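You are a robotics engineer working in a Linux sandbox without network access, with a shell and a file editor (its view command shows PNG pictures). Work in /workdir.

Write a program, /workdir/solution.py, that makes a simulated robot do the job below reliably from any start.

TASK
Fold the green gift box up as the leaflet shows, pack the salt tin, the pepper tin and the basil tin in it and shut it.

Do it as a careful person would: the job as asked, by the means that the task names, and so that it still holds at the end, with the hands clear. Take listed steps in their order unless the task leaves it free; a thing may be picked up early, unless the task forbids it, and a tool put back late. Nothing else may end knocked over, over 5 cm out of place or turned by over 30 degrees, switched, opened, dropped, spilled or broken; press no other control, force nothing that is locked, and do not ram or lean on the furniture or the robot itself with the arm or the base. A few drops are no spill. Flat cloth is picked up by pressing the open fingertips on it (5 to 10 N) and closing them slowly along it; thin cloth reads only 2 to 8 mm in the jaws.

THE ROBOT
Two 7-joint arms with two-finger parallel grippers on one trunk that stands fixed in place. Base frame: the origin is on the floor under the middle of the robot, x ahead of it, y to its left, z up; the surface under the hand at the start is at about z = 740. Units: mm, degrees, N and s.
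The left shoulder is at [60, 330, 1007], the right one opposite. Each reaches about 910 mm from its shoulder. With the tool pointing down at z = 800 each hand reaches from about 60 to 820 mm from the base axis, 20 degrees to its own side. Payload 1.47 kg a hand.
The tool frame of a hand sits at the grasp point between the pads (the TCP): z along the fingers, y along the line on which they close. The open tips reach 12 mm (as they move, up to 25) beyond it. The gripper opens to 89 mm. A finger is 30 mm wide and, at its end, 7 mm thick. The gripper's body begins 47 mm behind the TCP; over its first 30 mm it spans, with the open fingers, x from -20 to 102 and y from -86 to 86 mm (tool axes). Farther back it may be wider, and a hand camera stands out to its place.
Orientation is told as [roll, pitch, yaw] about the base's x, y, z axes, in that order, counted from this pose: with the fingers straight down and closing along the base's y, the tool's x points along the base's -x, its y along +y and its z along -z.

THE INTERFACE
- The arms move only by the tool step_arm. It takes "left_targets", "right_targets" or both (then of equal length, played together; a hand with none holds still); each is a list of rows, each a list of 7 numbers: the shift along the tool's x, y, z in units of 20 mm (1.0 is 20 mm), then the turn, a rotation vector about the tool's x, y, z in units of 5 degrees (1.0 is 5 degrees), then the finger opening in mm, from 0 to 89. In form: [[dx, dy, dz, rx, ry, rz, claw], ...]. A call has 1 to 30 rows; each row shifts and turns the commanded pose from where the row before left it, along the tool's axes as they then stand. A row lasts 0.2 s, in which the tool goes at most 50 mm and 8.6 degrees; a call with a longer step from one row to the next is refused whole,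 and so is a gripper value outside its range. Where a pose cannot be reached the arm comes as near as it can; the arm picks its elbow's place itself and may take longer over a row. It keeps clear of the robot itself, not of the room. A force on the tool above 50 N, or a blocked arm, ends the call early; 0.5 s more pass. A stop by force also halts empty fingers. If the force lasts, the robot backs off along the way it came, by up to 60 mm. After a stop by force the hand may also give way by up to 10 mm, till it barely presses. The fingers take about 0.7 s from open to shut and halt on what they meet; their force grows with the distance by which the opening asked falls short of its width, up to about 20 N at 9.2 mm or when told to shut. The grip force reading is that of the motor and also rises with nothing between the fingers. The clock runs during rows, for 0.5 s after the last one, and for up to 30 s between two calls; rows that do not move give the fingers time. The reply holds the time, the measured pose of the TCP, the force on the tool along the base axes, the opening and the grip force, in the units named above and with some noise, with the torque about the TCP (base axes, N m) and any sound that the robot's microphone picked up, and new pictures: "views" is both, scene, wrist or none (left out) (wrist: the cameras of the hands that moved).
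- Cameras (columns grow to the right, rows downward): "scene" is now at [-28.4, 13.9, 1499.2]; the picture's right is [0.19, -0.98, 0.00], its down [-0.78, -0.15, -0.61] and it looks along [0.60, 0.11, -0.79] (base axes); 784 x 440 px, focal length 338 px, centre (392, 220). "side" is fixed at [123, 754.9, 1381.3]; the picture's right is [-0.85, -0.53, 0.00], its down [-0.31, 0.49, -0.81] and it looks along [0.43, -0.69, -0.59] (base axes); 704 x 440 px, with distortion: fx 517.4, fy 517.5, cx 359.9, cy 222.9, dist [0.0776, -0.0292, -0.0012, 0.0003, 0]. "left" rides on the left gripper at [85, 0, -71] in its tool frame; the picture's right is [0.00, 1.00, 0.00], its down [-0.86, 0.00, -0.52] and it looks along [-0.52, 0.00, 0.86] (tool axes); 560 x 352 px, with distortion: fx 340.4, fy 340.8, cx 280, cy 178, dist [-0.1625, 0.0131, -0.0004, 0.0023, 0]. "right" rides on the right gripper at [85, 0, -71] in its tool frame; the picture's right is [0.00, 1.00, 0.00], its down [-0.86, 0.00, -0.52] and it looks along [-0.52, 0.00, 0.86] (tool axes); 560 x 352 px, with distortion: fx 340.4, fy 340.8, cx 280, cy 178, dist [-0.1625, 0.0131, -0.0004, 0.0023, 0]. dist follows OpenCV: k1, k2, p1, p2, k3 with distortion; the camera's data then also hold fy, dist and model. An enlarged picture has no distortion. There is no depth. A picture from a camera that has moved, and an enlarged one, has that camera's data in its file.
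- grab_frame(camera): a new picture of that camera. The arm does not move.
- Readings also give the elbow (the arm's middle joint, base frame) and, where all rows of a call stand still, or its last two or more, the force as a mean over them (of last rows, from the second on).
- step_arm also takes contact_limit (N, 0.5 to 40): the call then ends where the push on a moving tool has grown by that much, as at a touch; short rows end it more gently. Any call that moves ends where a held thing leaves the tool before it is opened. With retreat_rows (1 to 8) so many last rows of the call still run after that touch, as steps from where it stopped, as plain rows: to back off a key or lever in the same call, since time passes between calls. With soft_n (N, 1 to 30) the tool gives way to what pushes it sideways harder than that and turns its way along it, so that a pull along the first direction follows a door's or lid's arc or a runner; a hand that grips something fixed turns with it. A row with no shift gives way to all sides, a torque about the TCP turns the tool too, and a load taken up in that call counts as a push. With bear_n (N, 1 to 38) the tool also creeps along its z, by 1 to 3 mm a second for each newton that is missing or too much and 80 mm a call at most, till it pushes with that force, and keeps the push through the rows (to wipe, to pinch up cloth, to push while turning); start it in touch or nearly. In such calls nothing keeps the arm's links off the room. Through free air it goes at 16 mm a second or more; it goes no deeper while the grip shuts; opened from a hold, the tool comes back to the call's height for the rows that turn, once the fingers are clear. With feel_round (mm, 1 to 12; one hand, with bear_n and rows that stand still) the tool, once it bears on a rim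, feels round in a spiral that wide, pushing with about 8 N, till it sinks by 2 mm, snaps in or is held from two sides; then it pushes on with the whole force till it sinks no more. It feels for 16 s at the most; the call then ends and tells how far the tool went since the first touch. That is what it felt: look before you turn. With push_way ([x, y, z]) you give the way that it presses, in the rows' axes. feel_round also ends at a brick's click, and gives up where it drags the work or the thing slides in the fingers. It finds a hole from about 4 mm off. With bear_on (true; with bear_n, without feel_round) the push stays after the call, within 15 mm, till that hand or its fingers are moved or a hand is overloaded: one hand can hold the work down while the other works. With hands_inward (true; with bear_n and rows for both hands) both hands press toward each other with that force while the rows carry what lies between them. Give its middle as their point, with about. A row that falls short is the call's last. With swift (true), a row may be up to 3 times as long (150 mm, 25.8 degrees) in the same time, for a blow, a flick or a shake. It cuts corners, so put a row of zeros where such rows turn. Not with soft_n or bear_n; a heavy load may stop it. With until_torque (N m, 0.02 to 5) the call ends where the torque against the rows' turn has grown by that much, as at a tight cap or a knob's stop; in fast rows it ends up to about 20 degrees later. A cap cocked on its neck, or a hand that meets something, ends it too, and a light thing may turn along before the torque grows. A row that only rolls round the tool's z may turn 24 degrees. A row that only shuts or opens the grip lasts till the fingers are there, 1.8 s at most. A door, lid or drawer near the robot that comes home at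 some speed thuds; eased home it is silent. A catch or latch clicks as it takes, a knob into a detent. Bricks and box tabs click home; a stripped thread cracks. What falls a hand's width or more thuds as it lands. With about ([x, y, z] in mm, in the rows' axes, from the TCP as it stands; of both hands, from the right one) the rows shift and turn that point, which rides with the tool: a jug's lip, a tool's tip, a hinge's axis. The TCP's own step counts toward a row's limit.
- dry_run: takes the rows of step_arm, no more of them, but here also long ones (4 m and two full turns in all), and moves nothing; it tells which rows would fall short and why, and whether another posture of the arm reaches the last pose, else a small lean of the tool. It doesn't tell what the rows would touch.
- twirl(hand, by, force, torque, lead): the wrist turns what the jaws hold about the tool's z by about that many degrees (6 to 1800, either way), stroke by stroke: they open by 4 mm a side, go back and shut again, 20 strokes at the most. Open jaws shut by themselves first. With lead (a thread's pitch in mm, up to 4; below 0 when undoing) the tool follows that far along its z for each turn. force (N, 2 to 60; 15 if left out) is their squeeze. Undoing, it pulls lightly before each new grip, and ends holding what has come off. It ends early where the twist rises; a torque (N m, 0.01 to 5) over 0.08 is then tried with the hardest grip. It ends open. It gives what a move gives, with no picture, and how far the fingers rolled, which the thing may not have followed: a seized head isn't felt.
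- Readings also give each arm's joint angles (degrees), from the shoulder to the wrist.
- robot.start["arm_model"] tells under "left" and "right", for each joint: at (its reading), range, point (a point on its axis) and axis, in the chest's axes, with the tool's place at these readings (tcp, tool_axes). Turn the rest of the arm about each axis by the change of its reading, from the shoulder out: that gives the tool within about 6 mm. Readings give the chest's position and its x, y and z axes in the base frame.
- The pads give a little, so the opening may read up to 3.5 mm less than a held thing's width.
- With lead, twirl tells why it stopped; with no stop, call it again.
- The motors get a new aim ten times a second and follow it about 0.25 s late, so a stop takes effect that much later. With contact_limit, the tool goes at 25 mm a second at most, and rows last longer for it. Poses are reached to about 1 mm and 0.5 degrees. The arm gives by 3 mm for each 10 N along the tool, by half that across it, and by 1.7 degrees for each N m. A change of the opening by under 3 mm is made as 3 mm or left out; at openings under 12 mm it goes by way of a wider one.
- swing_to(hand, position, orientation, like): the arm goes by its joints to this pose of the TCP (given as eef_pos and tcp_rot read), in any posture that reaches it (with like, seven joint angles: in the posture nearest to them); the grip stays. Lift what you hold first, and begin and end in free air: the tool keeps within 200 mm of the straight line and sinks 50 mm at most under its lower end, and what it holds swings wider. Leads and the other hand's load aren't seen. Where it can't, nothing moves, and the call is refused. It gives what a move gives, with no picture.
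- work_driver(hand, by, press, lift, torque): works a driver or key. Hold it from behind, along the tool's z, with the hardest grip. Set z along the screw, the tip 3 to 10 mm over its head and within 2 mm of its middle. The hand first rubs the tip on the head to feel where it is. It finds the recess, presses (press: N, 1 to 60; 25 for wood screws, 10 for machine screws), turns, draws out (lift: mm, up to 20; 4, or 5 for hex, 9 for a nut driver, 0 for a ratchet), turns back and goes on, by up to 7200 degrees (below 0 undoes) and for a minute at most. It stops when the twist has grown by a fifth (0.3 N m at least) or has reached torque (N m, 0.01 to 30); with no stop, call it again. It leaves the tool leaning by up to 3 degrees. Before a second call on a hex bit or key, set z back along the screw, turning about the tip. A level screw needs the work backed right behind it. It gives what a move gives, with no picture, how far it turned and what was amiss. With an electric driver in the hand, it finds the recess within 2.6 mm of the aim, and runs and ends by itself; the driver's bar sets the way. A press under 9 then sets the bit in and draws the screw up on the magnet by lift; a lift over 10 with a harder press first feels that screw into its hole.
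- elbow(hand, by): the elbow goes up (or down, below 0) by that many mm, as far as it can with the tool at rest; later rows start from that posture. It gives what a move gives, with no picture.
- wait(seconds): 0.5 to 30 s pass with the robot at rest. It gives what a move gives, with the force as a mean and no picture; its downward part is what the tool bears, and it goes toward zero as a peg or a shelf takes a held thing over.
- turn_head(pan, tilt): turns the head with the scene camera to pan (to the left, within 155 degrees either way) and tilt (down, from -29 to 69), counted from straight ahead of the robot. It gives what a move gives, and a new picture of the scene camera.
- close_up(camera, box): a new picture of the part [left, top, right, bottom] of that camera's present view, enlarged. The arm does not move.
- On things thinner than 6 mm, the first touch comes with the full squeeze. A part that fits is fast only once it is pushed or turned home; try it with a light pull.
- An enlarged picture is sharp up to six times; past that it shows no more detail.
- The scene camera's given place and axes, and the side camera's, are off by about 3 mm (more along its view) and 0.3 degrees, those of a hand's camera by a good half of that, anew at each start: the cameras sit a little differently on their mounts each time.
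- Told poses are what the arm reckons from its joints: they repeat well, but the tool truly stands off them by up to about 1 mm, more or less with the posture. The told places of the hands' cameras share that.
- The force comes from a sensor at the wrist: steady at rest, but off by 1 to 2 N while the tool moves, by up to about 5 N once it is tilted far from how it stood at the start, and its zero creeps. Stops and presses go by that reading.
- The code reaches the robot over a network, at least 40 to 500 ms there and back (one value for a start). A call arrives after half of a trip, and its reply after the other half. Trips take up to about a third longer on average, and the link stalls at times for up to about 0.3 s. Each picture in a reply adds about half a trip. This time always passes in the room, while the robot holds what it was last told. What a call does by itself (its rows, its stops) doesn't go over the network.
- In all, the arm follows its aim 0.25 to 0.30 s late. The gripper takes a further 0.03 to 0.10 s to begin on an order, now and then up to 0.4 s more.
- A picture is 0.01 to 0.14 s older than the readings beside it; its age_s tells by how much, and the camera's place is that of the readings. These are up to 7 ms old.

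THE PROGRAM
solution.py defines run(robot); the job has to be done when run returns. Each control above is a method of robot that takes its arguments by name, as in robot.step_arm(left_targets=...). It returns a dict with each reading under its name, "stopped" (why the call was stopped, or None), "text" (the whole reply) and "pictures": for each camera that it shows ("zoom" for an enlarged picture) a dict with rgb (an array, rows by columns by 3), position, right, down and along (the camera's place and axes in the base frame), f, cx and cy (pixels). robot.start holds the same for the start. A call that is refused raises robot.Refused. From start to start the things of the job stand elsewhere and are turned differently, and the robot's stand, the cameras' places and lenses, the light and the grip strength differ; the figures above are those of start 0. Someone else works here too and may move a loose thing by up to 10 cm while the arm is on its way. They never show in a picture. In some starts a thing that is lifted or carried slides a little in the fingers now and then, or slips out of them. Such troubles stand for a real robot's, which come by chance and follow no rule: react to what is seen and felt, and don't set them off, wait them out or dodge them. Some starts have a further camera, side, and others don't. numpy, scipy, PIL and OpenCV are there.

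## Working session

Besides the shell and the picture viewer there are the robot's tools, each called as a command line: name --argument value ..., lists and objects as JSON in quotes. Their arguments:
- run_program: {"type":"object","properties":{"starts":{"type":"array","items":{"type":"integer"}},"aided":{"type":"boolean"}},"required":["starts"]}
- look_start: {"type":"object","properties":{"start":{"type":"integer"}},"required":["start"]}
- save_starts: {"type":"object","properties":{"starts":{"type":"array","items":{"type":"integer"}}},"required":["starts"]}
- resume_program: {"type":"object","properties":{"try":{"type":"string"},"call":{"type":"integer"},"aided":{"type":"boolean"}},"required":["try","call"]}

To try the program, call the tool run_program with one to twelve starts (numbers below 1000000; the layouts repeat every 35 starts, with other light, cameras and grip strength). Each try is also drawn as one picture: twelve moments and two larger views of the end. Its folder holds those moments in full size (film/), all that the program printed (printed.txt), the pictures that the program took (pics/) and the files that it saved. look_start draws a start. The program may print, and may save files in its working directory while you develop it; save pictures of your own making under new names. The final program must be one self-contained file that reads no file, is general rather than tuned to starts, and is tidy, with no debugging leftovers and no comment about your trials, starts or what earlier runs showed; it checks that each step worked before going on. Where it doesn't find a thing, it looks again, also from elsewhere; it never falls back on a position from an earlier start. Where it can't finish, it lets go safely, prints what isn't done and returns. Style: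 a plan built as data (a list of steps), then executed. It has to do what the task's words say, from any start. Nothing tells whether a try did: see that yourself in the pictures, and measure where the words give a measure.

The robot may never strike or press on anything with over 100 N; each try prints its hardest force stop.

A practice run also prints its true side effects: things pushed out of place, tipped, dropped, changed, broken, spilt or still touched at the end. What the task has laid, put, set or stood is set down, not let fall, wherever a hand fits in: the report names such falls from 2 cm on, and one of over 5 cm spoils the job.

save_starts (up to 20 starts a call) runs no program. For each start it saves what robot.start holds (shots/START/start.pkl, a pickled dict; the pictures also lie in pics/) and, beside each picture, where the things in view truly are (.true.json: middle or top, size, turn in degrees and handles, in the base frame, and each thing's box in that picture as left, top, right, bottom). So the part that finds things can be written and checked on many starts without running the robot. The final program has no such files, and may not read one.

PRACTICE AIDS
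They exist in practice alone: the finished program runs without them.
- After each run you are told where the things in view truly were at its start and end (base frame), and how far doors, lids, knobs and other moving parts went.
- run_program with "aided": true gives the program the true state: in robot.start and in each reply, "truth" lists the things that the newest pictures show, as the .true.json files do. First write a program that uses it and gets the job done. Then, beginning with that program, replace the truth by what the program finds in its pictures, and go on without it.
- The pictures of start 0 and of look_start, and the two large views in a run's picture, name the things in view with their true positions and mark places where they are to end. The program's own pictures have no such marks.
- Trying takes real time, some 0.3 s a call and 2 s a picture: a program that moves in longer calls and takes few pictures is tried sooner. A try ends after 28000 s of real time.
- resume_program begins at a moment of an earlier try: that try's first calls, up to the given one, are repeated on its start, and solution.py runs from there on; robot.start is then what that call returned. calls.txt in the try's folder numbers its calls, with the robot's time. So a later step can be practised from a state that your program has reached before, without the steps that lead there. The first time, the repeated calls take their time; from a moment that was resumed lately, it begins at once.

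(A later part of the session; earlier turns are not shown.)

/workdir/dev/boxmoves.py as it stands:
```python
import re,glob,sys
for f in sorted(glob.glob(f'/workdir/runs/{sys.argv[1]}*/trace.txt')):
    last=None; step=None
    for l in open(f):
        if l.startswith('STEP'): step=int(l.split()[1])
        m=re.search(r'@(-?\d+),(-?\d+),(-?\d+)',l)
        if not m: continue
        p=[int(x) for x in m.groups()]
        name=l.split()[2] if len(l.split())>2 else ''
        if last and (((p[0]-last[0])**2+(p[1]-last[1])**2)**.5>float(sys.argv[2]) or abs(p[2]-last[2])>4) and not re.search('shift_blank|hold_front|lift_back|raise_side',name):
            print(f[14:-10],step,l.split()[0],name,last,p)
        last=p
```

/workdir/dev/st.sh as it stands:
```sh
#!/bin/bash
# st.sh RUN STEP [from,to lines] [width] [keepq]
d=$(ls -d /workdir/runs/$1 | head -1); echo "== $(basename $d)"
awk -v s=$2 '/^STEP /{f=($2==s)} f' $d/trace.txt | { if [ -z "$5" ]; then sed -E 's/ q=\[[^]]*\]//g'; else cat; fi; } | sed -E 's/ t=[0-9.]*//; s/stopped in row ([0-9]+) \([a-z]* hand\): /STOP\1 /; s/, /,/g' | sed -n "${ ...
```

```bash
cd /workdir; grep -n -i "stop\|STEP\|force on" runs/093_start87/trace.txt | cut -c1-260 | head -60
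```

```text
1:STEP 0 find the blank and the tins (call 0) table=None
18:STEP 1 move tins out of the way (call 12) table=[290.0, 494.0, -296.0]
31:  [24] t=36.4 set_down/touch_down R p=[359, -236, 767] F=[0, 0, 0] g=40.0 q=[-88, 12, 99, 160, -30, 25, -141] stopped in row 8 (right hand): the force on the tool changed |  @495,134,-16
47:STEP 2 turn the blank square (call 35) table=[290.0, 494.0, -296.0]
49:  [37] t=53.2 shift_blank/touch_down L p=[469, 318, 764] F=[0, 0, 0] g=0.0 q=[-68, 32, 67, 138, -50, 40, -77] stopped in row 8 (left hand): the force on the tool changed  |  @495,134,-16
50:  [38] t=56.1 shift_blank/touch_down R p=[533, -44, 764] F=[0, 0, 0] g=0.0 q=[-11, 45, 48, 106, -43, 50, -56] stopped in row 8 (right hand): the force on the tool changed |  @495,134,-16
61:STEP 3 check the head camera against the hands' (call 47) table=[290.0, 494.0, -296.0]
85:STEP 4 pull the blank to the edge (call 69) table=[288.1, 491.8, -298.2]
87:  [71] t=124.4 shift_blank/touch_down L p=[375, 213, 764] F=[0, 0, 1] g=0.0 q=[-64, 10, 79, 156, -24, 25, -77] stopped in row 8 (left hand): the force on the tool changed  |  @445,50,-1^1/0
88:  [72] t=127.4 shift_blank/touch_down R p=[517, -112, 764] F=[0, 0, 0] g=0.0 q=[-22, 38, 50, 118, -43, 44, -61] stopped in row 8 (right hand): the force on the tool changed |  @445,50,-1^1/0
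89:  [73] t=128.9 shift_blank L p=[376, 205, 764] F=[0, 0, 1] g=0.0 q=[-59, 10, 76, 155, -25, 25, -76] R p=[515, -105, 764] F=[-1, -1, 3] g=0.0 q=[-21, 38, 50, 117, -42, 44, -60] stopped in row 4 (left hand): the force on the tool changed  |  @445,50,-1^1/0
102:  [85] t=150.1 shift_blank/touch_down L p=[374, 211, 764] F=[0, 0, 0] g=0.0 q=[-68, 21, 81, 154, -44, 31, -62] stopped in row 8 (left hand): the force on the tool changed  |  @445,50,-1^1/0
103:  [86] t=153.0 shift_blank/touch_down R p=[517, -112, 764] F=[0, 0, 0] g=0.0 q=[-22, 38, 50, 118, -42, 44, -61] stopped in row 7 (right hand): the force on the tool changed |  @445,50,-1^1/0
104:  [87] t=154.4 shift_blank L p=[375, 206, 765] F=[0, 0, 0] g=0.0 q=[-66, 21, 80, 153, -44, 31, -62] R p=[516, -106, 764] F=[0, -2, 3] g=0.0 q=[-21, 38, 50, 117, -42, 45, -60] stopped in row 4 (left hand): the force on the tool passed i |  @445,50,-1^1/0
116:  [98] t=177.6 shift_blank/touch_down L p=[374, 212, 764] F=[0, 0, 0] g=0.0 q=[-70, 32, 83, 152, -57, 39, -54] stopped in row 8 (left hand): the force on the tool changed  |  @445,50,-1^1/0
117:  [99] t=180.5 shift_blank/touch_down R p=[517, -112, 764] F=[0, -1, 0] g=0.0 q=[-22, 38, 50, 118, -43, 44, -60] stopped in row 8 (right hand): the force on the tool changed |  @445,50,-1^1/0
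128:STEP 5 fold the front wall up (call 108) table=[288.1, 491.8, -298.2]
131:  [111] t=202.0 hold_down/touch_down L p=[407, 56, 770] F=[0, 0, 0] g=0.0 q=[-38, 58, 69, 121, -32, 54, -43] stopped in row 9 (left hand): the force on the tool changed  |  @376,48,-3
148:STEP 6 fold the back wall up (call 126) table=[288.1, 491.8, -298.2]
182:STEP 7 fold the left ears in (call 158) table=[288.1, 491.8, -298.2]
214:STEP 8 fold the right ears in (call 188) table=[288.1, 491.8, -298.2]
246:STEP 9 fold the right side up (call 218) table=[288.1, 491.8, -298.2]
275:STEP 10 fold the left side up and latch it (call 245) table=[288.1, 491.8, -298.2]
312:STEP 11 open the lid wide (call 280) table=[288.1, 491.8, -298.2]
338:STEP 12 latch the right side (call 304) table=[288.1, 491.8, -298.2]
367:STEP 13 fold the lid's right wing (call 331) table=[288.1, 491.8, -298.2]
388:STEP 14 fold the lid's left wing (call 350) table=[288.1, 491.8, -298.2]
409:STEP 15 fold the tuck flap (call 369) table=[288.1, 491.8, -298.2]
412:  [372] t=791.4 hold_down/touch_down L p=[467, 138, 831] F=[0, 1, 0] g=0.0 q=[-72, 70, 83, 137, -56, 42, -113] stopped in row 9 (left hand): the force on the tool changed  | fr=89 ba=90 LID=-16 lfe=90 lbe=90 lo=89.6 lt=89.5 li=89.9 lw=89 rt=90.7 @489,48,0
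432:STEP 16 pack the salt tin (call 390) table=[288.1, 491.8, -298.2]
454:  [408] t=852.9 set_down/touch_down L p=[487, 73, 773] F=[0, 0, 1] g=40.0 q=[-105, -26, 140, 131, 25, 21, -164] stopped in row 8 (left hand): the force on the tool changed  | fr=90 ba=91 LID=-18 lfe=90 lbe=90 lo=89.6 lt=93.3 li=86.1 rfe=90 ro=89.6 ri=88.9 
471:STEP 17 slide the salt tin to -55 mm from the middle (call 421) table=[288.1, 491.8, -298.2]
476:  [426] t=885.2 lower_onto/touch_down L p=[480, 70, 789] F=[1, 0, 1] g=0.0 q=[-94, -26, 132, 134, 0, 18, -138] stopped in row 8 (left hand): the force on the tool changed  | fr=90 ba=91 LID=-18 lfe=90 lbe=90 lo=89.6 lt=93.3 li=86.1 lw=89 rt=90.5 ri=88.9 @4
494:STEP 18 pack the pepper tin (call 440) table=[288.1, 491.8, -298.2]
504:  [448] t=917.7 lower_onto/touch_down R p=[633, -163, 782] F=[0, 0, 0] g=0.0 q=[-45, 73, 73, 98, -57, 56, -140] stopped in row 9 (right hand): the force on the tool changed | fr=90 ba=91 LID=-18 tu=63 lw=89 rfe=90 rbe=90 ro=89.6 rt=90.5 ri=88.9 rw=90 @490,
523:  [466] t=951.9 set_down/touch_down R p=[486, 24, 771] F=[0, 0, 0] g=40.0 q=[-12, 49, 60, 112, -70, 52, -94] stopped in row 9 (right hand): the force on the tool changed | fr=90 ba=91 LID=-18 lfe=90 lo=89.6 li=86.1 rfe=90 rbe=90 ro=89.6 rt=90.5 ri=88.9 @49
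541:STEP 19 slide the pepper tin to 55 mm from the middle (call 479) table=[288.1, 491.8, -298.2]
546:  [484] t=985.1 lower_onto/touch_down R p=[480, 25, 789] F=[-1, 0, 0] g=0.0 q=[1, 39, 51, 113, -68, 53, -88] stopped in row 8 (right hand): the force on the tool changed | fr=90 ba=91 LID=-18 lt=93.3 li=86.1 rfe=90 rbe=90 ro=89.6 rt=90.5 ri=88.9 rw=90 @490
565:STEP 20 pack the basil tin (call 498) table=[288.1, 491.8, -298.2]
583:  [514] t=1029.8 set_down/touch_down R p=[487, 49, 777] F=[-1, 0, 1] g=40.0 q=[-9, 53, 63, 108, -71, 57, -92] stopped in row 6 (right hand): the force on the tool changed | fr=90 ba=91 lfe=90 lbe=90 lo=89.6 lt=93.3 li=86.1 rfe=90 ro=89.6 rt=90.5 ri=88.9 @4
602:STEP 21 slide the basil tin to 0 mm from the middle (call 527) table=[288.1, 491.8, -298.2]
615:STEP 22 slide the pepper tin to 41 mm from the middle (call 534) table=[288.1, 491.8, -298.2]
620:  [539] t=1074.7 lower_onto/touch_down R p=[480, 2, 789] F=[-1, 0, 0] g=0.0 q=[-8, 40, 57, 117, -72, 55, -88] stopped in row 8 (right hand): the force on the tool changed | fr=90 ba=91 LID=-18 lt=93.3 li=86.1 rfe=90 rbe=90 ro=89.6 rt=90.5 ri=88.9 rw=90 @49
640:STEP 23 slide the salt tin to -41 mm from the middle (call 553) table=[288.1, 491.8, -298.2]
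645:  [558] t=1107.5 lower_onto/touch_down L p=[479, 95, 789] F=[1, 0, 1] g=0.0 q=[-23, 28, 57, 131, -71, 42, -93] stopped in row 7 (left hand): the force on the tool changed  | fr=90 ba=91 LID=-18 lfe=90 lbe=90 lo=89.6 lt=93.3 li=86.1 lw=89 rt=90.5 ri=88.9 @4
665:STEP 24 shut the lid (call 572) table=[288.1, 491.8, -298.2]
675:  [582] t=1154.1 shut_lid L p=[458, 28, 864] F=[-1, 0, 2] g=35.8 q=[-18, 10, 59, 135, -62, 31, 1] stopped in row 12 (left hand): the held thing left the tool; | fr=90 ba=91 LID=52 tu=117 lw=89 rfe=90 rbe=90 ro=89.6 rt=90.4 ri=88.9 rw=89 @491,47,0
```

```bash
cd /workdir; sed -n 85,127p runs/093_start87/trace.txt | cut -c1-420; grep -n "" runs/093_start87/calls.txt | sed -n 70,92p | cut -c1-300
```

```text
STEP 4 pull the blank to the edge (call 69) table=[288.1, 491.8, -298.2]
  [70] t=121.6 shift_blank L p=[374, 213, 794] F=[0, 0, 0] g=0.0 q=[-88, 17, 104, 155, -30, 33, -72] R p=[517, -111, 794] F=[0, 0, 0] g=0.0 q=[-25, 35, 54, 118, -39, 47, -63]  |  @445,50,-1^1/0
  [71] t=124.4 shift_blank/touch_down L p=[375, 213, 764] F=[0, 0, 1] g=0.0 q=[-64, 10, 79, 156, -24, 25, -77] stopped in row 8 (left hand): the force on the tool changed  |  @445,50,-1^1/0
  [72] t=127.4 shift_blank/touch_down R p=[517, -112, 764] F=[0, 0, 0] g=0.0 q=[-22, 38, 50, 118, -43, 44, -61] stopped in row 8 (right hand): the force on the tool changed |  @445,50,-1^1/0
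  [73] t=128.9 shift_blank L p=[376, 205, 764] F=[0, 0, 1] g=0.0 q=[-59, 10, 76, 155, -25, 25, -76] R p=[515, -105, 764] F=[-1, -1, 3] g=0.0 q=[-21, 38, 50, 117, -42, 44, -60] stopped in row 4 (left hand): the force on the tool changed  |  @445,50,-1^1/0
  [74] t=130.4 shift_blank L p=[376, 205, 844] F=[0, 0, 0] g=0.0 q=[-97, 26, 117, 152, -33, 46, -68] R p=[515, -104, 843] F=[0, 0, 0] g=0.0 q=[-28, 30, 59, 116, -32, 52, -66]  |  @445,50,-1^1/0
  [75] t=132.0 rest/lift L p=[374, 205, 1020] F=[0, 0, 0] g=0.0 q=[-103, 40, 138, 133, -26, 80, -68]  |  @445,50,-1^1/0
  [76] t=134.3 rest L p=[438, 339, 1020] F=[0, 0, 0] g=0.0 q=[-105, 45, 123, 125, -37, 85, -98]  |  @445,50,-1^1/0
  [77] t=135.4 rest L p=[440, 339, 1020] F=[0, 0, 0] g=0.0 q=[-102, 47, 122, 124, -38, 87, -97]  |  @445,50,-1^1/0
  [78] t=137.2 rest/lift R p=[515, -104, 1020] F=[0, 0, 0] g=0.0 q=[-39, 16, 74, 101, -16, 75, -77]  |  @445,50,-1^1/0
  [79] t=139.3 rest R p=[439, -339, 1020] F=[1, 0, 0] g=0.0 q=[-50, -26, 40, 127, 18, 74, -147]  |  @445,50,-1^1/0
  [80] t=142.5 rest R p=[440, -340, 1020] F=[0, 0, 0] g=0.0 q=[-107, 42, 124, 125, -34, 83, -100]  |  @445,50,-1^1/0
  [81] close_up
  [82] close_up
  [83] close_up
LOOK [83] [445.4, 50.0, -1.6] err=[0.4, 0.0, -0.6]  1.1s
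  [84] t=147.2 shift_blank L p=[374, 211, 794] F=[0, 0, 0] g=0.0 q=[-82, 25, 97, 153, -42, 38, -64] R p=[517, -112, 794] F=[0, 0, 0] g=0.0 q=[-25, 35, 54, 117, -39, 48, -63]  |  @445,50,-1^1/0
  [85] t=150.1 shift_blank/touch_down L p=[374, 211, 764] F=[0, 0, 0] g=0.0 q=[-68, 21, 81, 154, -44, 31, -62] stopped in row 8 (left hand): the force on the tool changed  |  @445,50,-1^1/0
  [86] t=153.0 shift_blank/touch_down R p=[517, -112, 764] F=[0, 0, 0] g=0.0 q=[-22, 38, 50, 118, -42, 44, -61] stopped in row 7 (right hand): the force on the tool changed |  @445,50,-1^1/0
  [87] t=154.4 shift_blank L p=[375, 206, 765] F=[0, 0, 0] g=0.0 q=[-66, 21, 80, 153, -44, 31, -62] R p=[516, -106, 764] F=[0, -2, 3] g=0.0 q=[-21, 38, 50, 117, -42, 45, -60] stopped in row 4 (left hand): the force on the tool passed i |  @445,50,-1^1/0
  [88] t=156.4 let_go L p=[376, 206, 850] F=[0, 0, 0] g=0.0 q=[-92, 33, 113, 150, -40, 52, -63]  |  @445,50,-1^1/0
  [89] t=158.3 let_go R p=[517, -106, 849] F=[0, 0, 0] g=0.0 q=[-28, 29, 59, 116, -32, 53, -67]  |  @445,50,-1^1/0
  [90] t=160.8 rest/lift L p=[378, 206, 1020] F=[0, 0, 0] g=0.0 q=[-97, 43, 134, 132, -30, 82, -65]  |  @445,50,-1^1/0
  [91] t=163.0 rest L p=[441, 340, 1021] F=[0, 0, 0] g=0.0 q=[-99, 50, 122, 124, -41, 89, -94]  |  @445,50,-1^1/0
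  [92] t=164.7 rest L p=[440, 340, 1020] F=[0, 0, 0] g=0.0 q=[-98, 51, 122, 124, -42, 90, -94]  |  @445,50,-1^1/0
  [93] t=166.4 rest/lift R p=[516, -106, 1021] F=[1, 0, 0] g=0.0 q=[-38, 16, 73, 100, -16, 75, -77]  |  @445,50,-1^1/0
  [94] t=168.4 rest R p=[439, -340, 1020] F=[0, 0, 0] g=0.0 q=[-50, -27, 41, 127, 18, 75, -148]  |  @445,50,-1^1/0
  [95] t=171.4 rest R p=[440, -340, 1020] F=[0, 0, 0] g=0.0 q=[-107, 42, 124, 125, -34, 83, -100]  |  @445,50,-1^1/0
  [96] close_up
LOOK [96] [445.6, 49.8, -1.3] err=[0.6, -0.1, -0.3]  0.3s
  [97] t=174.8 shift_blank L p=[374, 211, 795] F=[0, 0, 0] g=0.0 q=[-79, 35, 94, 152, -53, 45, -56] R p=[517, -112, 794] F=[0, 0, 0] g=0.0 q=[-25, 35, 54, 118, -39, 47, -63]  |  @445,50,-1^1/0
  [98] t=177.6 shift_blank/touch_down L p=[374, 212, 764] F=[0, 0, 0] g=0.0 q=[-70, 32, 83, 152, -57, 39, -54] stopped in row 8 (left hand): the force on the tool changed  |  @445,50,-1^1/0
  [99] t=180.5 shift_blank/touch_down R p=[517, -112, 764] F=[0, -1, 0] g=0.0 q=[-22, 38, 50, 118, -43, 44, -60] stopped in row 8 (right hand): the force on the tool changed |  @445,50,-1^1/0
  [100] t=185.1 shift_blank L p=[300, 203, 764] F=[1, 1, 4] g=0.0 q=[-85, 31, 99, 164, -59, 37, -45] R p=[439, -106, 764] F=[3, -1, 4] g=0.0 q=[-26, 29, 55, 133, -41, 37, -56]  |  @378,48,-3^1/0
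  [101] t=186.3 shift_blank L p=[300, 202, 844] F=[0, 0, 0] g=0.0 q=[-98, 49, 121, 162, -48, 59, -49] R p=[438, -106, 843] F=[0, 0, 0] g=0.0 q=[-42, 19, 74, 132, -26, 46, -67]  |  @376,48,-3^1/0
  [102] t=188.0 rest/lift L p=[299, 202, 1020] F=[0, 0, 0] g=0.0 q=[-97, 56, 144, 141, -30, 89, -52]  |  @376,48,-3^1/0
  [103] t=189.6 rest L p=[440, 341, 1020] F=[0, -1, 0] g=0.0 q=[-93, 58, 121, 123, -47, 95, -89]  |  @376,48,-3^1/0
  [104] t=190.6 rest L p=[440, 341, 1020] F=[0, 0, 0] g=0.0 q=[-93, 58, 122, 123, -47, 95, -89]  |  @376,48,-3^1/0
  [105] t=192.2 rest/lift R p=[439, -106, 1021] F=[0, 0, 0] g=0.0 q=[-74, 21, 114, 116, -20, 74, -69]  |  @376,48,-3^1/0
  [106] t=194.1 rest R p=[440, -340, 1019] F=[0, 0, 0] g=0.0 q=[-101, 50, 122, 124, -40, 88, -95]  |  @376,48,-3^1/0
  [107] t=195.0 rest R p=[440, -340, 1020] F=[0, 0, 0] g=0.0 q=[-100, 50, 122, 124, -41, 89, -94]  |  @376,48,-3^1/0
  [108] close_up
LOOK [108] [375.8, 48.1, -2.6] err=[-0.2, 0.1, 0.4]  0.6s
70:70 121.6 s step_arm
71:71 124.4 s step_arm
72:72 127.4 s step_arm
73:73 128.9 s step_arm
74:74 130.4 s step_arm
75:75 132.0 s step_arm
76:76 134.3 s step_arm
77:77 135.4 s swing_to
78:78 137.2 s step_arm
79:79 139.3 s step_arm
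80:80 142.5 s swing_to
81:81 142.7 s close_up
82:82 143.5 s close_up
83:83 143.9 s close_up
84:84 147.2 s step_arm
85:85 150.1 s step_arm
86:86 153.0 s step_arm
87:87 154.4 s step_arm
88:88 156.4 s step_arm
89:89 158.3 s step_arm
90:90 160.8 s step_arm
91:91 163.0 s step_arm
92:92 164.7 s swing_to
```

```bash
cd /workdir; grep -h "shift_blank L.*stopped" runs/093_*/trace.txt | cut -c1-300; echo; grep -l "shift_blank L.*stopped" runs/093_*/trace.txt; echo; grep -h "shift_blank L.*passed" runs/09*/trace.txt | cut -c1-300; cat dev/hook.py | head -120
```

```text
  [73] t=121.0 shift_blank L p=[374, 206, 764] F=[0, 0, 0] g=0.0 q=[-60, 10, 77, 155, -24, 25, -76] R p=[513, -106, 764] F=[0, 0, 0] g=0.0 q=[-21, 38, 50, 118, -42, 44, -60] stopped in row 4 (left hand): the force on the tool changed  |  @443,49,-2^1/0
  [73] t=128.9 shift_blank L p=[376, 205, 764] F=[0, 0, 1] g=0.0 q=[-59, 10, 76, 155, -25, 25, -76] R p=[515, -105, 764] F=[-1, -1, 3] g=0.0 q=[-21, 38, 50, 117, -42, 44, -60] stopped in row 4 (left hand): the force on the tool changed  |  @445,50,-1^1/0
  [87] t=154.4 shift_blank L p=[375, 206, 765] F=[0, 0, 0] g=0.0 q=[-66, 21, 80, 153, -44, 31, -62] R p=[516, -106, 764] F=[0, -2, 3] g=0.0 q=[-21, 38, 50, 117, -42, 45, -60] stopped in row 4 (left hand): the force on the tool passed i |  @445,50,-1^1/0

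runs/093_start157/trace.txt
runs/093_start87/trace.txt

  [55] t=85.5 shift_blank L p=[453, 158, 764] F=[0, 0, 0] g=0.0 q=[-34, 27, 56, 135, -40, 36, -63] R p=[625, -125, 764] F=[-1, 0, 2] g=0.0 q=[-17, 53, 48, 92, -46, 56, -69] stopped in row 8 (left hand): the force on the tool passed i |  @534,16,59^1/0
  [87] t=154.4 shift_blank L p=[375, 206, 765] F=[0, 0, 0] g=0.0 q=[-66, 21, 80, 153, -44, 31, -62] R p=[516, -106, 764] F=[0, -2, 3] g=0.0 q=[-21, 38, 50, 117, -42, 45, -60] stopped in row 4 (left hand): the force on the tool passed i |  @445,50,-1^1/0


# ================================================================ DEV HOOK (never in the final program)
import pickle, time, traceback
FIRST, LAST = globals().get("FIRST", 0), globals().get("LAST", 99)
TRUE_NAMES = {"front": "front wall", "back": "back wall", "lid": "lid", "tuck": "tuck flap"}
for _s in HANDS:
    TRUE_NAMES.update({f"{_s} front ear": f"{_s} front ear", f"{_s} back ear": f"{_s} back ear", f"{_s} outer": f"{_s} outer wall",
                       f"{_s} top": f"{_s} wall top", f"{_s} inner": f"{_s} inner wall", f"{_s} wing": f"{_s} lid wing"})
SHORT = {n: "".join(w[0] for w in n.split()) if " " in n else n[:2] for n in TRUE_NAMES}
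SHORT["lid"] = "LID"
LOG = open("trace.txt", "w")
TRUTH, FRESH, COUNT = {}, set(), [0]
def log(*a): print(*a, file=LOG, flush=True)
def note(rep):
    if rep.get("truth"):
        FRESH.clear()
    for t in rep.get("truth") or []:
        n = t["name"].replace("green gift box ", "").replace("green gift box", "box"); TRUTH[n] = t; FRESH.add(n)
def true_place():
    t = TRUTH.get("box"); return t and Place(*t["centre"][:2], wrap(t["yaw"] + 90))
def true_angles(): return {n: TRUTH[k]["now"] for n, k in TRUE_NAMES.items() if k in TRUTH and "now" in TRUTH[k]}
def r1(v): return np.round(np.array(v, float), 1).tolist()
_call = Arms.call
def call(self, control, **k):
    COUNT[0] += 1
    if COUNT[0] > globals().get("MAX_CALLS", 1100) or (self.reading.get("time_s") or 0) > 2000: raise SystemExit("dev limit")
    try: rep = _call(self, control, **k)
    except Trouble as e:
        log(f"  [{COUNT[0]}] {control} REFUSED {e}"); raise
    note(rep)
    st = [f.name for f in traceback.extract_stack()[:-1] if f.name not in ("call", "play", "move", "run", "carry_out", "worked", "<module>", "shift", "_run_code", "_run_module_as_main")][-2:]
    hs = [h for h in HANDS if f"{h}_targets" in k or k.get("hand") == h]
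    ex = [l[max(0, l.find("(row")):][:110] for l in rep["text"].split("\n") if "short" in l or "heard" in l]
    if control in ("step_arm", "swing_to", "wait", "elbow"):
        ta = true_angles()
        log(f"  [{COUNT[0]}] t={rep.get('time_s')} {'/'.join(st)} " + " ".join(
            f"{h[0].upper()} p={np.round(rep[h+'_eef_pos']).astype(int).tolist()} F={np.round(rep[h+'_wrist_force']).astype(int).tolist()} g={rep[h+'_finger_gap']}" + (f" q={np.round(rep[h+'_joint angles']).astype(int).tolist()}" if hs else "") for h in (hs or HANDS)),
            (rep["stopped"] or "")[:60], *ex, "|", " ".join(f"{SHORT[n]}={a:.{int(n[-3:] in ('top', 'ner', 'ter'))}f}" for n, a in ta.items() if abs(a) > 1.5 and TRUE_NAMES[n] in FRESH),
            ("@%d,%d,%d" % true_place() + ("^%d/%d" % (TRUTH["box"]["centre"][2] - 741, TRUTH["box"]["tilt"]) if TRUTH["box"]["tilt"] or TRUTH["box"]["centre"][2] > 741 else "")) if "box" in FRESH else "")
    else: log(f"  [{COUNT[0]}] {control}", *ex)
    return rep
Arms.call = call
_look = Job.look
LOOKS = []
def look(self, moved=()):
    t0 = time.process_time(); before = (self.place and tuple(self.place), dict(self.angles), set(self.loose))
    try: _look(self, moved)
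    finally:
        tp, ta = true_place(), true_angles()
        LOOKS.append(dict(call=COUNT[0], before=before, moved=list(moved), place=tuple(self.place), angles=dict(self.angles), tp=tp and tuple(tp), ta=ta,
                          err=self.head_error, fresh=set(FRESH)))
        pickle.dump(LOOKS, open("looks.pkl", "wb"))
        log(f"LOOK [{COUNT[0]}] {r1(self.place)} err={tp and r1([self.place.x-tp.x, self.place.y-tp.y, wrap(self.place.yaw-tp.yaw)])}",
            " ".join(f"{SHORT[n]}={self.angles[n]:.0f}/{ta.get(n, np.nan):.0f}{'' if TRUE_NAMES[n] in FRESH else '?'}" for n in TRUE_NAMES if n in self.loose), f"{time.process_time()-t0:.1f}s",
            *([r1(tp.local(TRUTH[t + " tin"]["centre"])[:2]) + [round(wrap(TRUTH[t + " tin"]["yaw"] - tp.yaw, 180))] + ([TRUTH[t + " tin"]["tilt"], TRUTH[t + " tin"]["centre"][2] - 740] if TRUTH[t + " tin"]["tilt"] or TRUTH[t + " tin"]["centre"][2] > 753 else []) for t in TINS] if "tuck" in self.loose else []))
Job.look = look
_fit_tin = fit_tin
def fit_tin(view, tin, near, floor=0.0):
    p = _fit_tin(view, tin, near, floor); t = TRUTH.get(tin + " tin")
    log(f"TIN {tin} {p and r1(p)} err={p and t and r1([p.x-t['centre'][0], p.y-t['centre'][1], wrap(p.yaw-t['yaw'],180)])}")
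    return p
_look_inside = look_inside
def look_inside(job, tins):
    _look_inside(job, tins); tp = true_place()
    log("INSIDE", *[f"{t}={np.round(c).astype(int).tolist()}/{r1(tp.local(TRUTH[t + ' tin']['centre']))}y{wrap(TRUTH[t + ' tin']['yaw'] - tp.yaw, 180):.0f}t{TRUTH[t + ' tin']['tilt']}" for t, c in job.packed.items()])
def run(robot):
    note(robot.start); job = Job(robot)
    if FIRST:
        state = pickle.loads(STATE); job.__dict__.update(state)
        job.table, job.place = Table(*job.table), Place(*job.place); job.tins = {k: v and Place(*v) for k, v in job.tins.items()}
        job.head = View(job.arms.call("grab_frame", camera="scene")["pictures"]["scene"])
        COUNT[0] += OFFSET; job.packed = job.packed if isinstance(job.packed, dict) else {}
        if "experiment" in globals(): return experiment(job)
    states = {}
    for number, step in enumerate(PLAN):
        if not FIRST <= number <= LAST + 1: continue
        st = {k: v for k, v in job.__dict__.items() if k not in ("arms", "head")}
        st.update(table=job.table and tuple(job.table), place=job.place and tuple(job.place), tins={k: v and tuple(v) for k, v in job.tins.items()})
        states[number] = (COUNT[0], pickle.dumps(st)); pickle.dump(states, open("states.pkl", "wb"))
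        if number > LAST: break
        log(f"STEP {number} {step.name} (call {COUNT[0]}) table={job.table and r1(job.table)}")
        if not carry_out(job, step):
            print("Not done:", number, step.name); log("FAILED"); return
    tp = true_place(); log("TINS", [r1(tp.local(TRUTH[t + " tin"]["centre"])) for t in TINS], {SHORT[k]: round(v) for k, v in true_angles().items()})
    log("END", COUNT[0]); print("ok", COUNT[0])
```

```bash
cd /workdir; ls runs/093_start87 runs/093_start87/film; ls runs/093_start87/pics | head -30; cat dev/build.py
```

```text
runs/093_start87:
calls.txt
film
film.png
looks.pkl
pics
printed.txt
solution.py
states.pkl
trace.txt

runs/093_start87/film:
00_0s.png
01_33s.png
02_84s.png
03_124s.png
04_175s.png
05_280s.png
06_403s.png
07_621s.png
08_729s.png
09_856s.png
10_1056s.png
11_1181s.png
000_left.json
000_left.png
000_right.json
000_right.png
000_scene.json
000_scene.png
000_side.json
000_side.png
007_scene.json
007_scene.png
008_zoom.json
008_zoom.png
009_zoom.json
009_zoom.png
010_zoom.json
010_zoom.png
011_zoom.json
011_zoom.png
012_zoom.json
012_zoom.png
013_zoom.json
013_zoom.png
014_zoom.json
014_zoom.png
019_right.json
019_right.png
038_zoom.json
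038_zoom.png
039_zoom.json
039_zoom.png
"""build.py            final program
build.py dev [LAST]                dev hook, from the start
build.py dev LAST RUN FIRST        dev hook, resumed at step FIRST of RUN (prints the call to resume from)"""
import sys, glob, pickle
s = "".join(open(f).read() for f in sorted(glob.glob("/workdir/src/*.py")))
a = sys.argv[1:]
if a:
    if len(a) > 1: s += f"\nLAST = {a[1]}\n"
    if len(a) > 2:
        d = glob.glob(f"/workdir/runs/{a[2]}*")[0]
        call, st = pickle.load(open(d + "/states.pkl", "rb"))[int(a[3])]
        s += f"FIRST, OFFSET, STATE = {a[3]}, {call}, {st!r}\n"; print("resume", d.split("/")[-1], call)
    s += open("/workdir/dev/hook.py").read()
open("/workdir/solution.py", "w").write(s); compile(s, "solution.py", "exec")
```

```bash
cd /workdir; dev/st.sh 093_start153 12 1,70 330; python3 dev/boxmoves.py 093 12
```

```text
== 093_start153
STEP 12 latch the right side (call 295) table=[338.0,442.0,-348.0]
  [296] take/approach L p=[465,109,939] F=[0,-1,0] g=30.3  | fr=88 ba=90 LID=-16 lfe=90 lbe=90 lo=89.6 lt=89.7 li=89.7 @491,23,-1
  [297] take/approach L p=[466,110,848] F=[0,0,0] g=30.3  | fr=88 ba=90 LID=-16 lfe=90 lbe=90 lo=89.6 lt=89.7 li=89.7 rfe=88 @491,23,-1
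  [298] take/slide_on L p=[504,109,783] F=[0,0,0] g=30.3  | fr=88 ba=90 LID=-16 lfe=90 lbe=90 lo=89.6 lt=89.7 li=89.7 rfe=88 rbe=88 @491,23,-1
  [299] slide_on/grip L p=[504,109,783] F=[0,0,0] g=9.6  | fr=88 ba=90 LID=-16 lfe=90 lbe=90 lo=89.7 lt=89.8 li=90.6 rfe=88 rbe=88 @491,24,-1^1/0
  [300] slide_on/wait L p=[504,109,783] F=[0,0,0] g=9.6 R p=[440,-339,1020] F=[0,0,0] g=59.9  | fr=88 ba=90 LID=-16 lfe=90 lbe=90 lo=89.7 lt=89.8 li=90.6 rfe=88 rbe=88 @491,24,-1^1/0
  [301] raise_side/approach R p=[506,-138,940] F=[0,1,1] g=88.1  | fr=88 ba=90 LID=-16 lfe=90 lbe=90 lo=89.6 lt=89.8 li=90.6 ri=62.8 @491,24,-1^1/0
  [302] raise_side/approach R p=[506,-139,863] F=[0,1,1] g=88.1  | fr=88 ba=90 lfe=90 lbe=90 lo=89.6 lt=89.8 li=90.6 rt=33.7 ri=62.8 @492,24,-1^1/0
  [303] latch_second_side/raise_side R p=[505,-66,802] F=[0,-8,0] g=63.6  | lfe=90 lbe=90 lo=90.4 lt=89.8 li=90.7 rfe=88 rbe=89 ro=50.6 rt=15.8 ri=94.8 @494,30,0^2/1
  [304] press_home/curl R p=[500,-59,792] F=[-2,1,2] g=61.4  | lfe=90 lbe=90 lo=90.3 lt=89.9 li=90.6 rfe=105 rbe=98 ro=65.2 rt=13.2 ri=104.6 @493,24,-1^2/1
  [305] latch_second_side/press_home R p=[501,-60,790] F=[-2,1,4] g=62.5  | lfe=90 lbe=90 lo=90.1 lt=89.9 li=90.6 rfe=109 rbe=102 ro=65.8 rt=13.2 ri=104.5 @493,24,0^2/1
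  [306] press_home/press R p=[501,-60,786] F=[-2,0,14] g=64.4  | lfe=90 lbe=90 lo=89.6 lt=89.8 li=90.7 rfe=111 rbe=105 ro=66.4 rt=14.2 ri=103.6 @493,24,0^1/0
  [307] press_home/press R p=[501,-60,787] F=[-2,2,5] g=62.5  | lfe=90 lbe=90 lo=89.6 lt=89.7 li=90.7 rfe=111 rbe=105 ro=66.5 rt=14.9 ri=102.9 @493,24,0^1/0
  [308] press_home/press R p=[501,-60,787] F=[-2,2,5] g=62.2  | lfe=90 lbe=90 lo=89.6 lt=89.7 li=90.7 rfe=111 rbe=106 ro=66.7 rt=15.0 ri=102.8 @492,24,0^1/0
  [309] press_home/press R p=[502,-59,782] F=[-2,-3,28] g=65.5  | lfe=90 lbe=90 lo=89.6 lt=89.7 li=90.8 rfe=109 rbe=105 ro=67.6 rt=7.7 ri=109.6 @492,24,0^1/0
  [310] press_home/press R p=[502,-59,782] F=[-3,-3,30] g=65.9  | lfe=90 lbe=90 lo=89.6 lt=89.7 li=90.8 rfe=106 rbe=102 ro=67.5 rt=7.4 ri=109.9 @493,24,0^1/0
  [311] latch_second_side/press_home R p=[499,-61,782] F=[2,6,10] g=65.5  | lfe=90 lbe=90 lo=89.6 lt=89.6 li=90.8 rfe=103 rbe=97 ro=67.3 rt=6.5 ri=110.7 @490,22,-1^1/0
  [312] press_home/curl R p=[500,-67,797] F=[-1,-7,5] g=62.2  | lfe=90 lbe=90 lo=90.1 lt=89.6 li=90.8 rfe=87 rbe=89 ro=50.4 ri=94.5 @492,28,-1^1/0
  [313] press_home/curl R p=[497,-63,785] F=[1,1,4] g=63.3  | lfe=90 lbe=90 lo=90.0 lt=89.6 li=90.8 rfe=102 rbe=101 ro=63.0 rt=8.3 ri=109.5 @490,23,-1^1/1
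  [314] latch_second_side/press_home R p=[498,-63,783] F=[1,2,7] g=64.4  | lfe=90 lbe=90 lo=89.6 lt=89.6 li=90.8 rfe=108 rbe=107 ro=63.5 rt=12.7 ri=105.2 @490,24,-1^1/0
  [315] press_home/press R p=[499,-62,782] F=[2,1,14] g=65.9  | lfe=90 lbe=90 lo=89.6 lt=89.6 li=90.9 rfe=109 rbe=108 ro=63.7 rt=13.2 ri=104.7 @490,24,-1^1/0
  [316] press_home/press R p=[498,-64,782] F=[2,3,3] g=65.5  | lfe=90 lbe=90 lo=89.6 lt=89.6 li=90.9 rfe=109 rbe=107 ro=63.8 rt=13.1 ri=104.8 @490,23,-1^1/0
  [317] press_home/press R p=[498,-64,782] F=[2,2,4] g=65.5  | lfe=90 lbe=90 lo=89.6 lt=89.6 li=90.9 rfe=108 rbe=107 ro=63.8 rt=13.1 ri=104.8 @490,23,-1^1/0
  [318] press_home/press R p=[499,-63,781] F=[-2,-8,34] g=67.3  | lfe=90 lbe=90 lo=89.6 lt=89.6 li=90.9 rfe=108 rbe=107 ro=64.3 rt=9.6 ri=108.1 @490,23,-1^1/0
  [319] press_home/press R p=[500,-63,780] F=[0,-6,33] g=67.3  | lfe=90 lbe=90 lo=89.6 lt=89.6 li=90.9 rfe=108 rbe=106 ro=64.4 rt=9.1 ri=108.5 @490,24,-1^1/0
  [320] latch_second_side/press_home R p=[499,-62,781] F=[5,2,9] g=67.0  | lfe=90 lbe=90 lo=89.7 lt=89.6 li=90.9 rfe=104 rbe=101 ro=64.2 rt=8.6 ri=109.0 @490,24,-1^1/0
  [321] press_home/curl R p=[501,-68,795] F=[2,-7,5] g=65.9  | lfe=90 lbe=90 lo=90.2 lt=89.5 li=90.9 rfe=88 rbe=89 ro=48.7 ri=93.4 @491,28,-1^1/0
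  [322] press_home/curl R p=[497,-63,783] F=[2,0,3] g=65.5  | lfe=90 lbe=90 lo=90.0 lt=89.6 li=90.9 rfe=95 rbe=95 ro=61.7 rt=7.8 ri=110.1 @490,24,-2^1/1
  [323] latch_second_side/press_home R p=[498,-63,782] F=[2,1,8] g=65.1  | lfe=90 lbe=90 lo=89.7 lt=89.6 li=90.9 rfe=110 rbe=110 ro=63.4 rt=11.4 ri=106.5 @490,24,-1^1/0
  [324] press_home/press R p=[498,-62,782] F=[3,0,15] g=65.1  | lfe=90 lbe=90 lo=89.7 lt=89.5 li=90.9 rfe=112 rbe=112 ro=63.8 rt=12.1 ri=105.8 @490,25,-1^1/0
  [325] press_home/press R p=[497,-63,782] F=[3,2,5] g=65.1  | lfe=90 lbe=90 lo=89.6 lt=89.5 li=90.9 rfe=112 rbe=112 ro=64.0 rt=12.5 ri=105.4 @490,23,-1^1/1
  [326] press_home/press R p=[498,-63,782] F=[3,2,4] g=65.1  | lfe=90 lbe=90 lo=89.6 lt=89.5 li=90.9 rfe=113 rbe=112 ro=64.1 rt=12.7 ri=105.2 @490,23,-1^1/1
  [327] press_home/press R p=[498,-62,781] F=[-1,-10,38] g=65.9  | lfe=90 lbe=90 lo=89.6 lt=89.5 li=90.9 rfe=114 rbe=111 ro=64.8 rt=9.4 ri=108.3 @489,23,-1
  [328] press_home/press R p=[499,-62,781] F=[1,-6,37] g=66.2  | lfe=90 lbe=90 lo=89.6 lt=89.5 li=90.9 rfe=115 rbe=110 ro=65.2 rt=9.3 ri=108.4 @489,24,-1^1/0
  [329] latch_second_side/press_home R p=[498,-62,782] F=[5,1,12] g=66.2  | lfe=90 lbe=90 lo=89.6 lt=89.5 li=90.9 rfe=114 rbe=109 ro=65.3 rt=8.5 ri=109.0 @490,24,-1^1/1
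  [330] press_home/curl R p=[500,-68,794] F=[3,-8,5] g=65.5  | lfe=90 lbe=90 lo=90.2 lt=89.5 li=91.0 rfe=88 rbe=89 ro=47.8 ri=96.5 @491,29,-1^1/1
  [331] press_home/leave_sprung R p=[500,-100,814] F=[0,0,1] g=87.7  | lfe=90 lbe=90 lo=89.6 lt=89.5 li=91.0 rfe=88 rbe=89 ro=47.5 rt=16.8 ri=64.2 @491,25,-1^1/0
  [332] press_home/leave_sprung R p=[499,-149,875] F=[0,0,0] g=87.7  | fr=90 ba=91 lfe=90 lbe=90 lo=89.6 lt=89.5 li=91.0 rt=16.8 ri=63.7 @491,24,-1^1/0
  [333] let_go/grip L p=[504,109,783] F=[0,0,0] g=30.3  | fr=90 ba=91 lfe=90 lbe=90 lo=89.6 lt=88.3 li=91.1 rt=16.8 ri=63.7 @491,24,-1
  [334] let_go L p=[461,110,857] F=[0,0,0] g=30.3  | fr=90 lfe=90 lbe=90 lo=89.6 lt=88.3 li=91.1 ro=47.2 rt=16.8 ri=63.7 @491,24,-1
  [335] let_go R p=[455,-200,928] F=[0,0,1] g=87.7  | fr=90 ba=91 LID=-16 lfe=90 lbe=90 lo=89.6 lt=88.3 li=91.1 ri=63.7 @491,24,-1
  [336] rest/lift L p=[460,110,1021] F=[0,0,0] g=30.3  | LID=-16 lt=88.3 li=91.1 rfe=88 rbe=89 ro=47.2 rt=16.8 ri=63.7 @491,24,-1
  [337] rest L p=[439,340,1021] F=[0,-1,1] g=30.3  | fr=90 ba=91 LID=-16 rfe=88 rbe=89 ro=47.2 rt=16.8 ri=63.7 @491,24,-1
  [338] rest L p=[440,340,1020] F=[0,0,0] g=30.3  | fr=90 ba=91 LID=-16 rfe=88 rbe=89 ro=47.2 rt=16.8 ri=63.7 @491,24,-1
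  [339] rest/lift R p=[455,-200,1019] F=[0,0,0] g=87.7  | fr=90 LID=-16 lt=88.3 rfe=88 rbe=89 ro=47.2 rt=16.8 ri=63.7 @491,24,-1
  [340] rest R p=[439,-340,1019] F=[0,0,1] g=87.7  | lfe=90 lbe=90 lo=89.6 lt=88.3 li=91.1 ro=47.2 rt=16.8 ri=63.7 @491,24,-1
  [341] rest R p=[440,-340,1020] F=[0,0,0] g=87.7  | lfe=90 lbe=90 lo=89.6 lt=88.3 li=91.1 ro=47.2 rt=16.8 ri=63.7 @491,24,-1
  [342] close_up
LOOK [342] [491.0,25.8,-0.4] err=[-0.0,1.8,0.6] LID=-13/-16? rfe=88/88? rbe=89/89? ro=41/47 rt=47/17 ri=43/64 1.6s
  [343] take/approach L p=[467,112,941] F=[0,0,0] g=30.3  | fr=90 ba=91 LID=-16 lfe=90 lbe=90 lo=89.6 lt=88.3 li=91.1 @491,24,-1
  [344] take/approach L p=[466,111,848] F=[0,0,0] g=30.3  | fr=90 ba=91 LID=-16 lfe=90 lbe=90 lo=89.6 lt=88.3 li=91.1 rfe=88 @491,24,-1
  [345] take/slide_on L p=[504,110,783] F=[0,0,0] g=30.3  | fr=90 ba=91 LID=-16 lfe=90 lbe=90 lo=89.6 lt=88.3 li=91.1 rfe=88 rbe=89 @491,24,-1
  [346] slide_on/grip L p=[504,110,783] F=[0,0,1] g=9.6  | fr=90 ba=91 LID=-16 lfe=90 lbe=90 lo=89.7 lt=88.4 li=92.0 rfe=88 rbe=89 @492,26,0^1/0
  [347] slide_on/wait L p=[504,110,783] F=[0,0,0] g=9.6 R p=[440,-340,1020] F=[0,0,0] g=87.7  | fr=90 ba=91 LID=-16 lfe=90 lbe=90 lo=89.7 lt=88.4 li=92.0 rfe=88 rbe=89 @492,26,0^1/0
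  [348] raise_side/approach R p=[509,-137,940] F=[0,0,0] g=87.7  | fr=90 ba=91 LID=-16 lfe=90 lbe=90 lo=89.7 lt=88.4 li=92.0 ri=63.7 @492,26,0^1/0
  [349] raise_side/approach R p=[508,-137,861] F=[0,0,0] g=87.7  | fr=90 ba=91 lfe=90 lbe=90 lo=89.7 lt=88.4 li=92.0 rt=16.8 ri=63.7 @492,26,0^1/0
  [350] latch_second_side/raise_side R p=[505,-59,803] F=[0,0,1] g=58.1  | lfe=90 lbe=90 lo=89.9 lt=88.4 li=92.1 rfe=89 rbe=89 ro=86.8 rt=27.4 ri=80.4 @492,25,0^1/0
  [351] press_home/curl R p=[502,-58,791] F=[0,0,4] g=15.2  | lfe=90 lbe=90 lo=89.8 lt=88.4 li=92.1 rfe=90 rbe=90 ro=90.4 rt=46.0 ri=125.0 @492,25,0^1/0
  [352] latch_second_side/press_home R p=[503,-58,787] F=[0,2,1] g=14.1 STOP3 the held thing left the tool; | lfe=90 lbe=90 lo=89.6 lt=88.4 li=92.1 rfe=90 rbe=90 ro=90.4 rt=50.8 ri=123.3 @492,24,0^1/0
  [353] latch_second_side/press_home R p=[502,-59,787] F=[0,2,0] g=14.1  | lfe=90 lbe=90 lo=89.6 lt=88.4 li=92.1 rfe=90 rbe=90 ro=90.4 rt=50.9 ri=123.4 @492,24,0^1/0
  [354] press_home/press R p=[503,-57,782] F=[-2,-1,15] g=14.4  | lfe=90 lbe=90 lo=89.7 lt=88.4 li=92.1 rfe=90 rbe=90 ro=89.6 rt=70.5 ri=104.2 @492,24,0^1/0
  [355] press_home/press R p=[503,-58,782] F=[0,2,4] g=14.4  | lfe=90 lbe=90 lo=89.6 lt=88.4 li=92.1 rfe=90 rbe=90 ro=89.6 rt=70.6 ri=104.2 @492,24,0^1/0
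  [356] press_home/press R p=[503,-60,782] F=[-1,-1,4] g=9.6  | lfe=90 lbe=90 lo=89.6 lt=88.4 li=92.1 rfe=90 rbe=90 ro=90.0 rt=69.3 ri=110.8 @492,25,0^1/0
  [357] press_home/press R p=[503,-59,782] F=[-6,-9,31] g=9.6  | lfe=90 lbe=90 lo=89.8 lt=88.4 li=92.1 rfe=90 rbe=90 ro=90.0 rt=69.3 ri=110.7 @492,25,0^1/0
  [358] press_home/press R p=[503,-57,779] F=[-4,-6,30] g=14.1  heard: click,click | lfe=90 lbe=90 lo=90.0 lt=88.4 li=92.1 rfe=90 rbe=90 ro=90.4 rt=91.8 ri=88.4 @492,25,0^1/0
  [359] latch_second_side/press_home R p=[502,-61,781] F=[3,3,8] g=13.7  | lfe=90 lbe=90 lo=89.6 lt=88.4 li=92.1 rfe=90 rbe=90 ro=89.5 rt=90.8 ri=88.5 @491,23,0^1/0
  [360] release/grip R p=[502,-61,781] F=[1,1,2] g=25.5  | lfe=90 lbe=90 lo=89.6 lt=88.4 li=92.1 rfe=90 rbe=90 ro=89.6 rt=90.8 ri=88.5 @491,24,0^1/0
  [361] press_home/release R p=[447,-61,861] F=[0,0,0] g=25.5  | ba=91 lfe=90 lbe=90 lo=89.7 lt=88.4 li=92.1 rfe=90 ro=89.6 rt=90.8 ri=88.5 @492,25,0^1/0
  [362] rest/lift R p=[445,-60,1011] F=[0,0,0] g=25.5  | fr=90 ba=91 LID=-16 lfe=90 lbe=90 lo=89.7 lt=88.4 li=92.1 rbe=90 ri=88.5 @492,25,0^1/0
  [363] latch_second_side/rest R p=[431,-340,1013] F=[0,0,0] g=25.5  | fr=90 ba=90 LID=-16 lfe=90 lbe=90 lo=89.7 lt=88.4 li=92.1 rbe=90 ri=88.5 @492,24,0^1/0
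093_start106 6 [105] fold_back/bend [478, 47, 0] [490, 46, 1]
093_start106 24 [598] shut_lid [480, 47, -1] [493, 47, -1]
093_start159 24 [532] shut_lid [475, -29, -2] [488, -29, -1]
```

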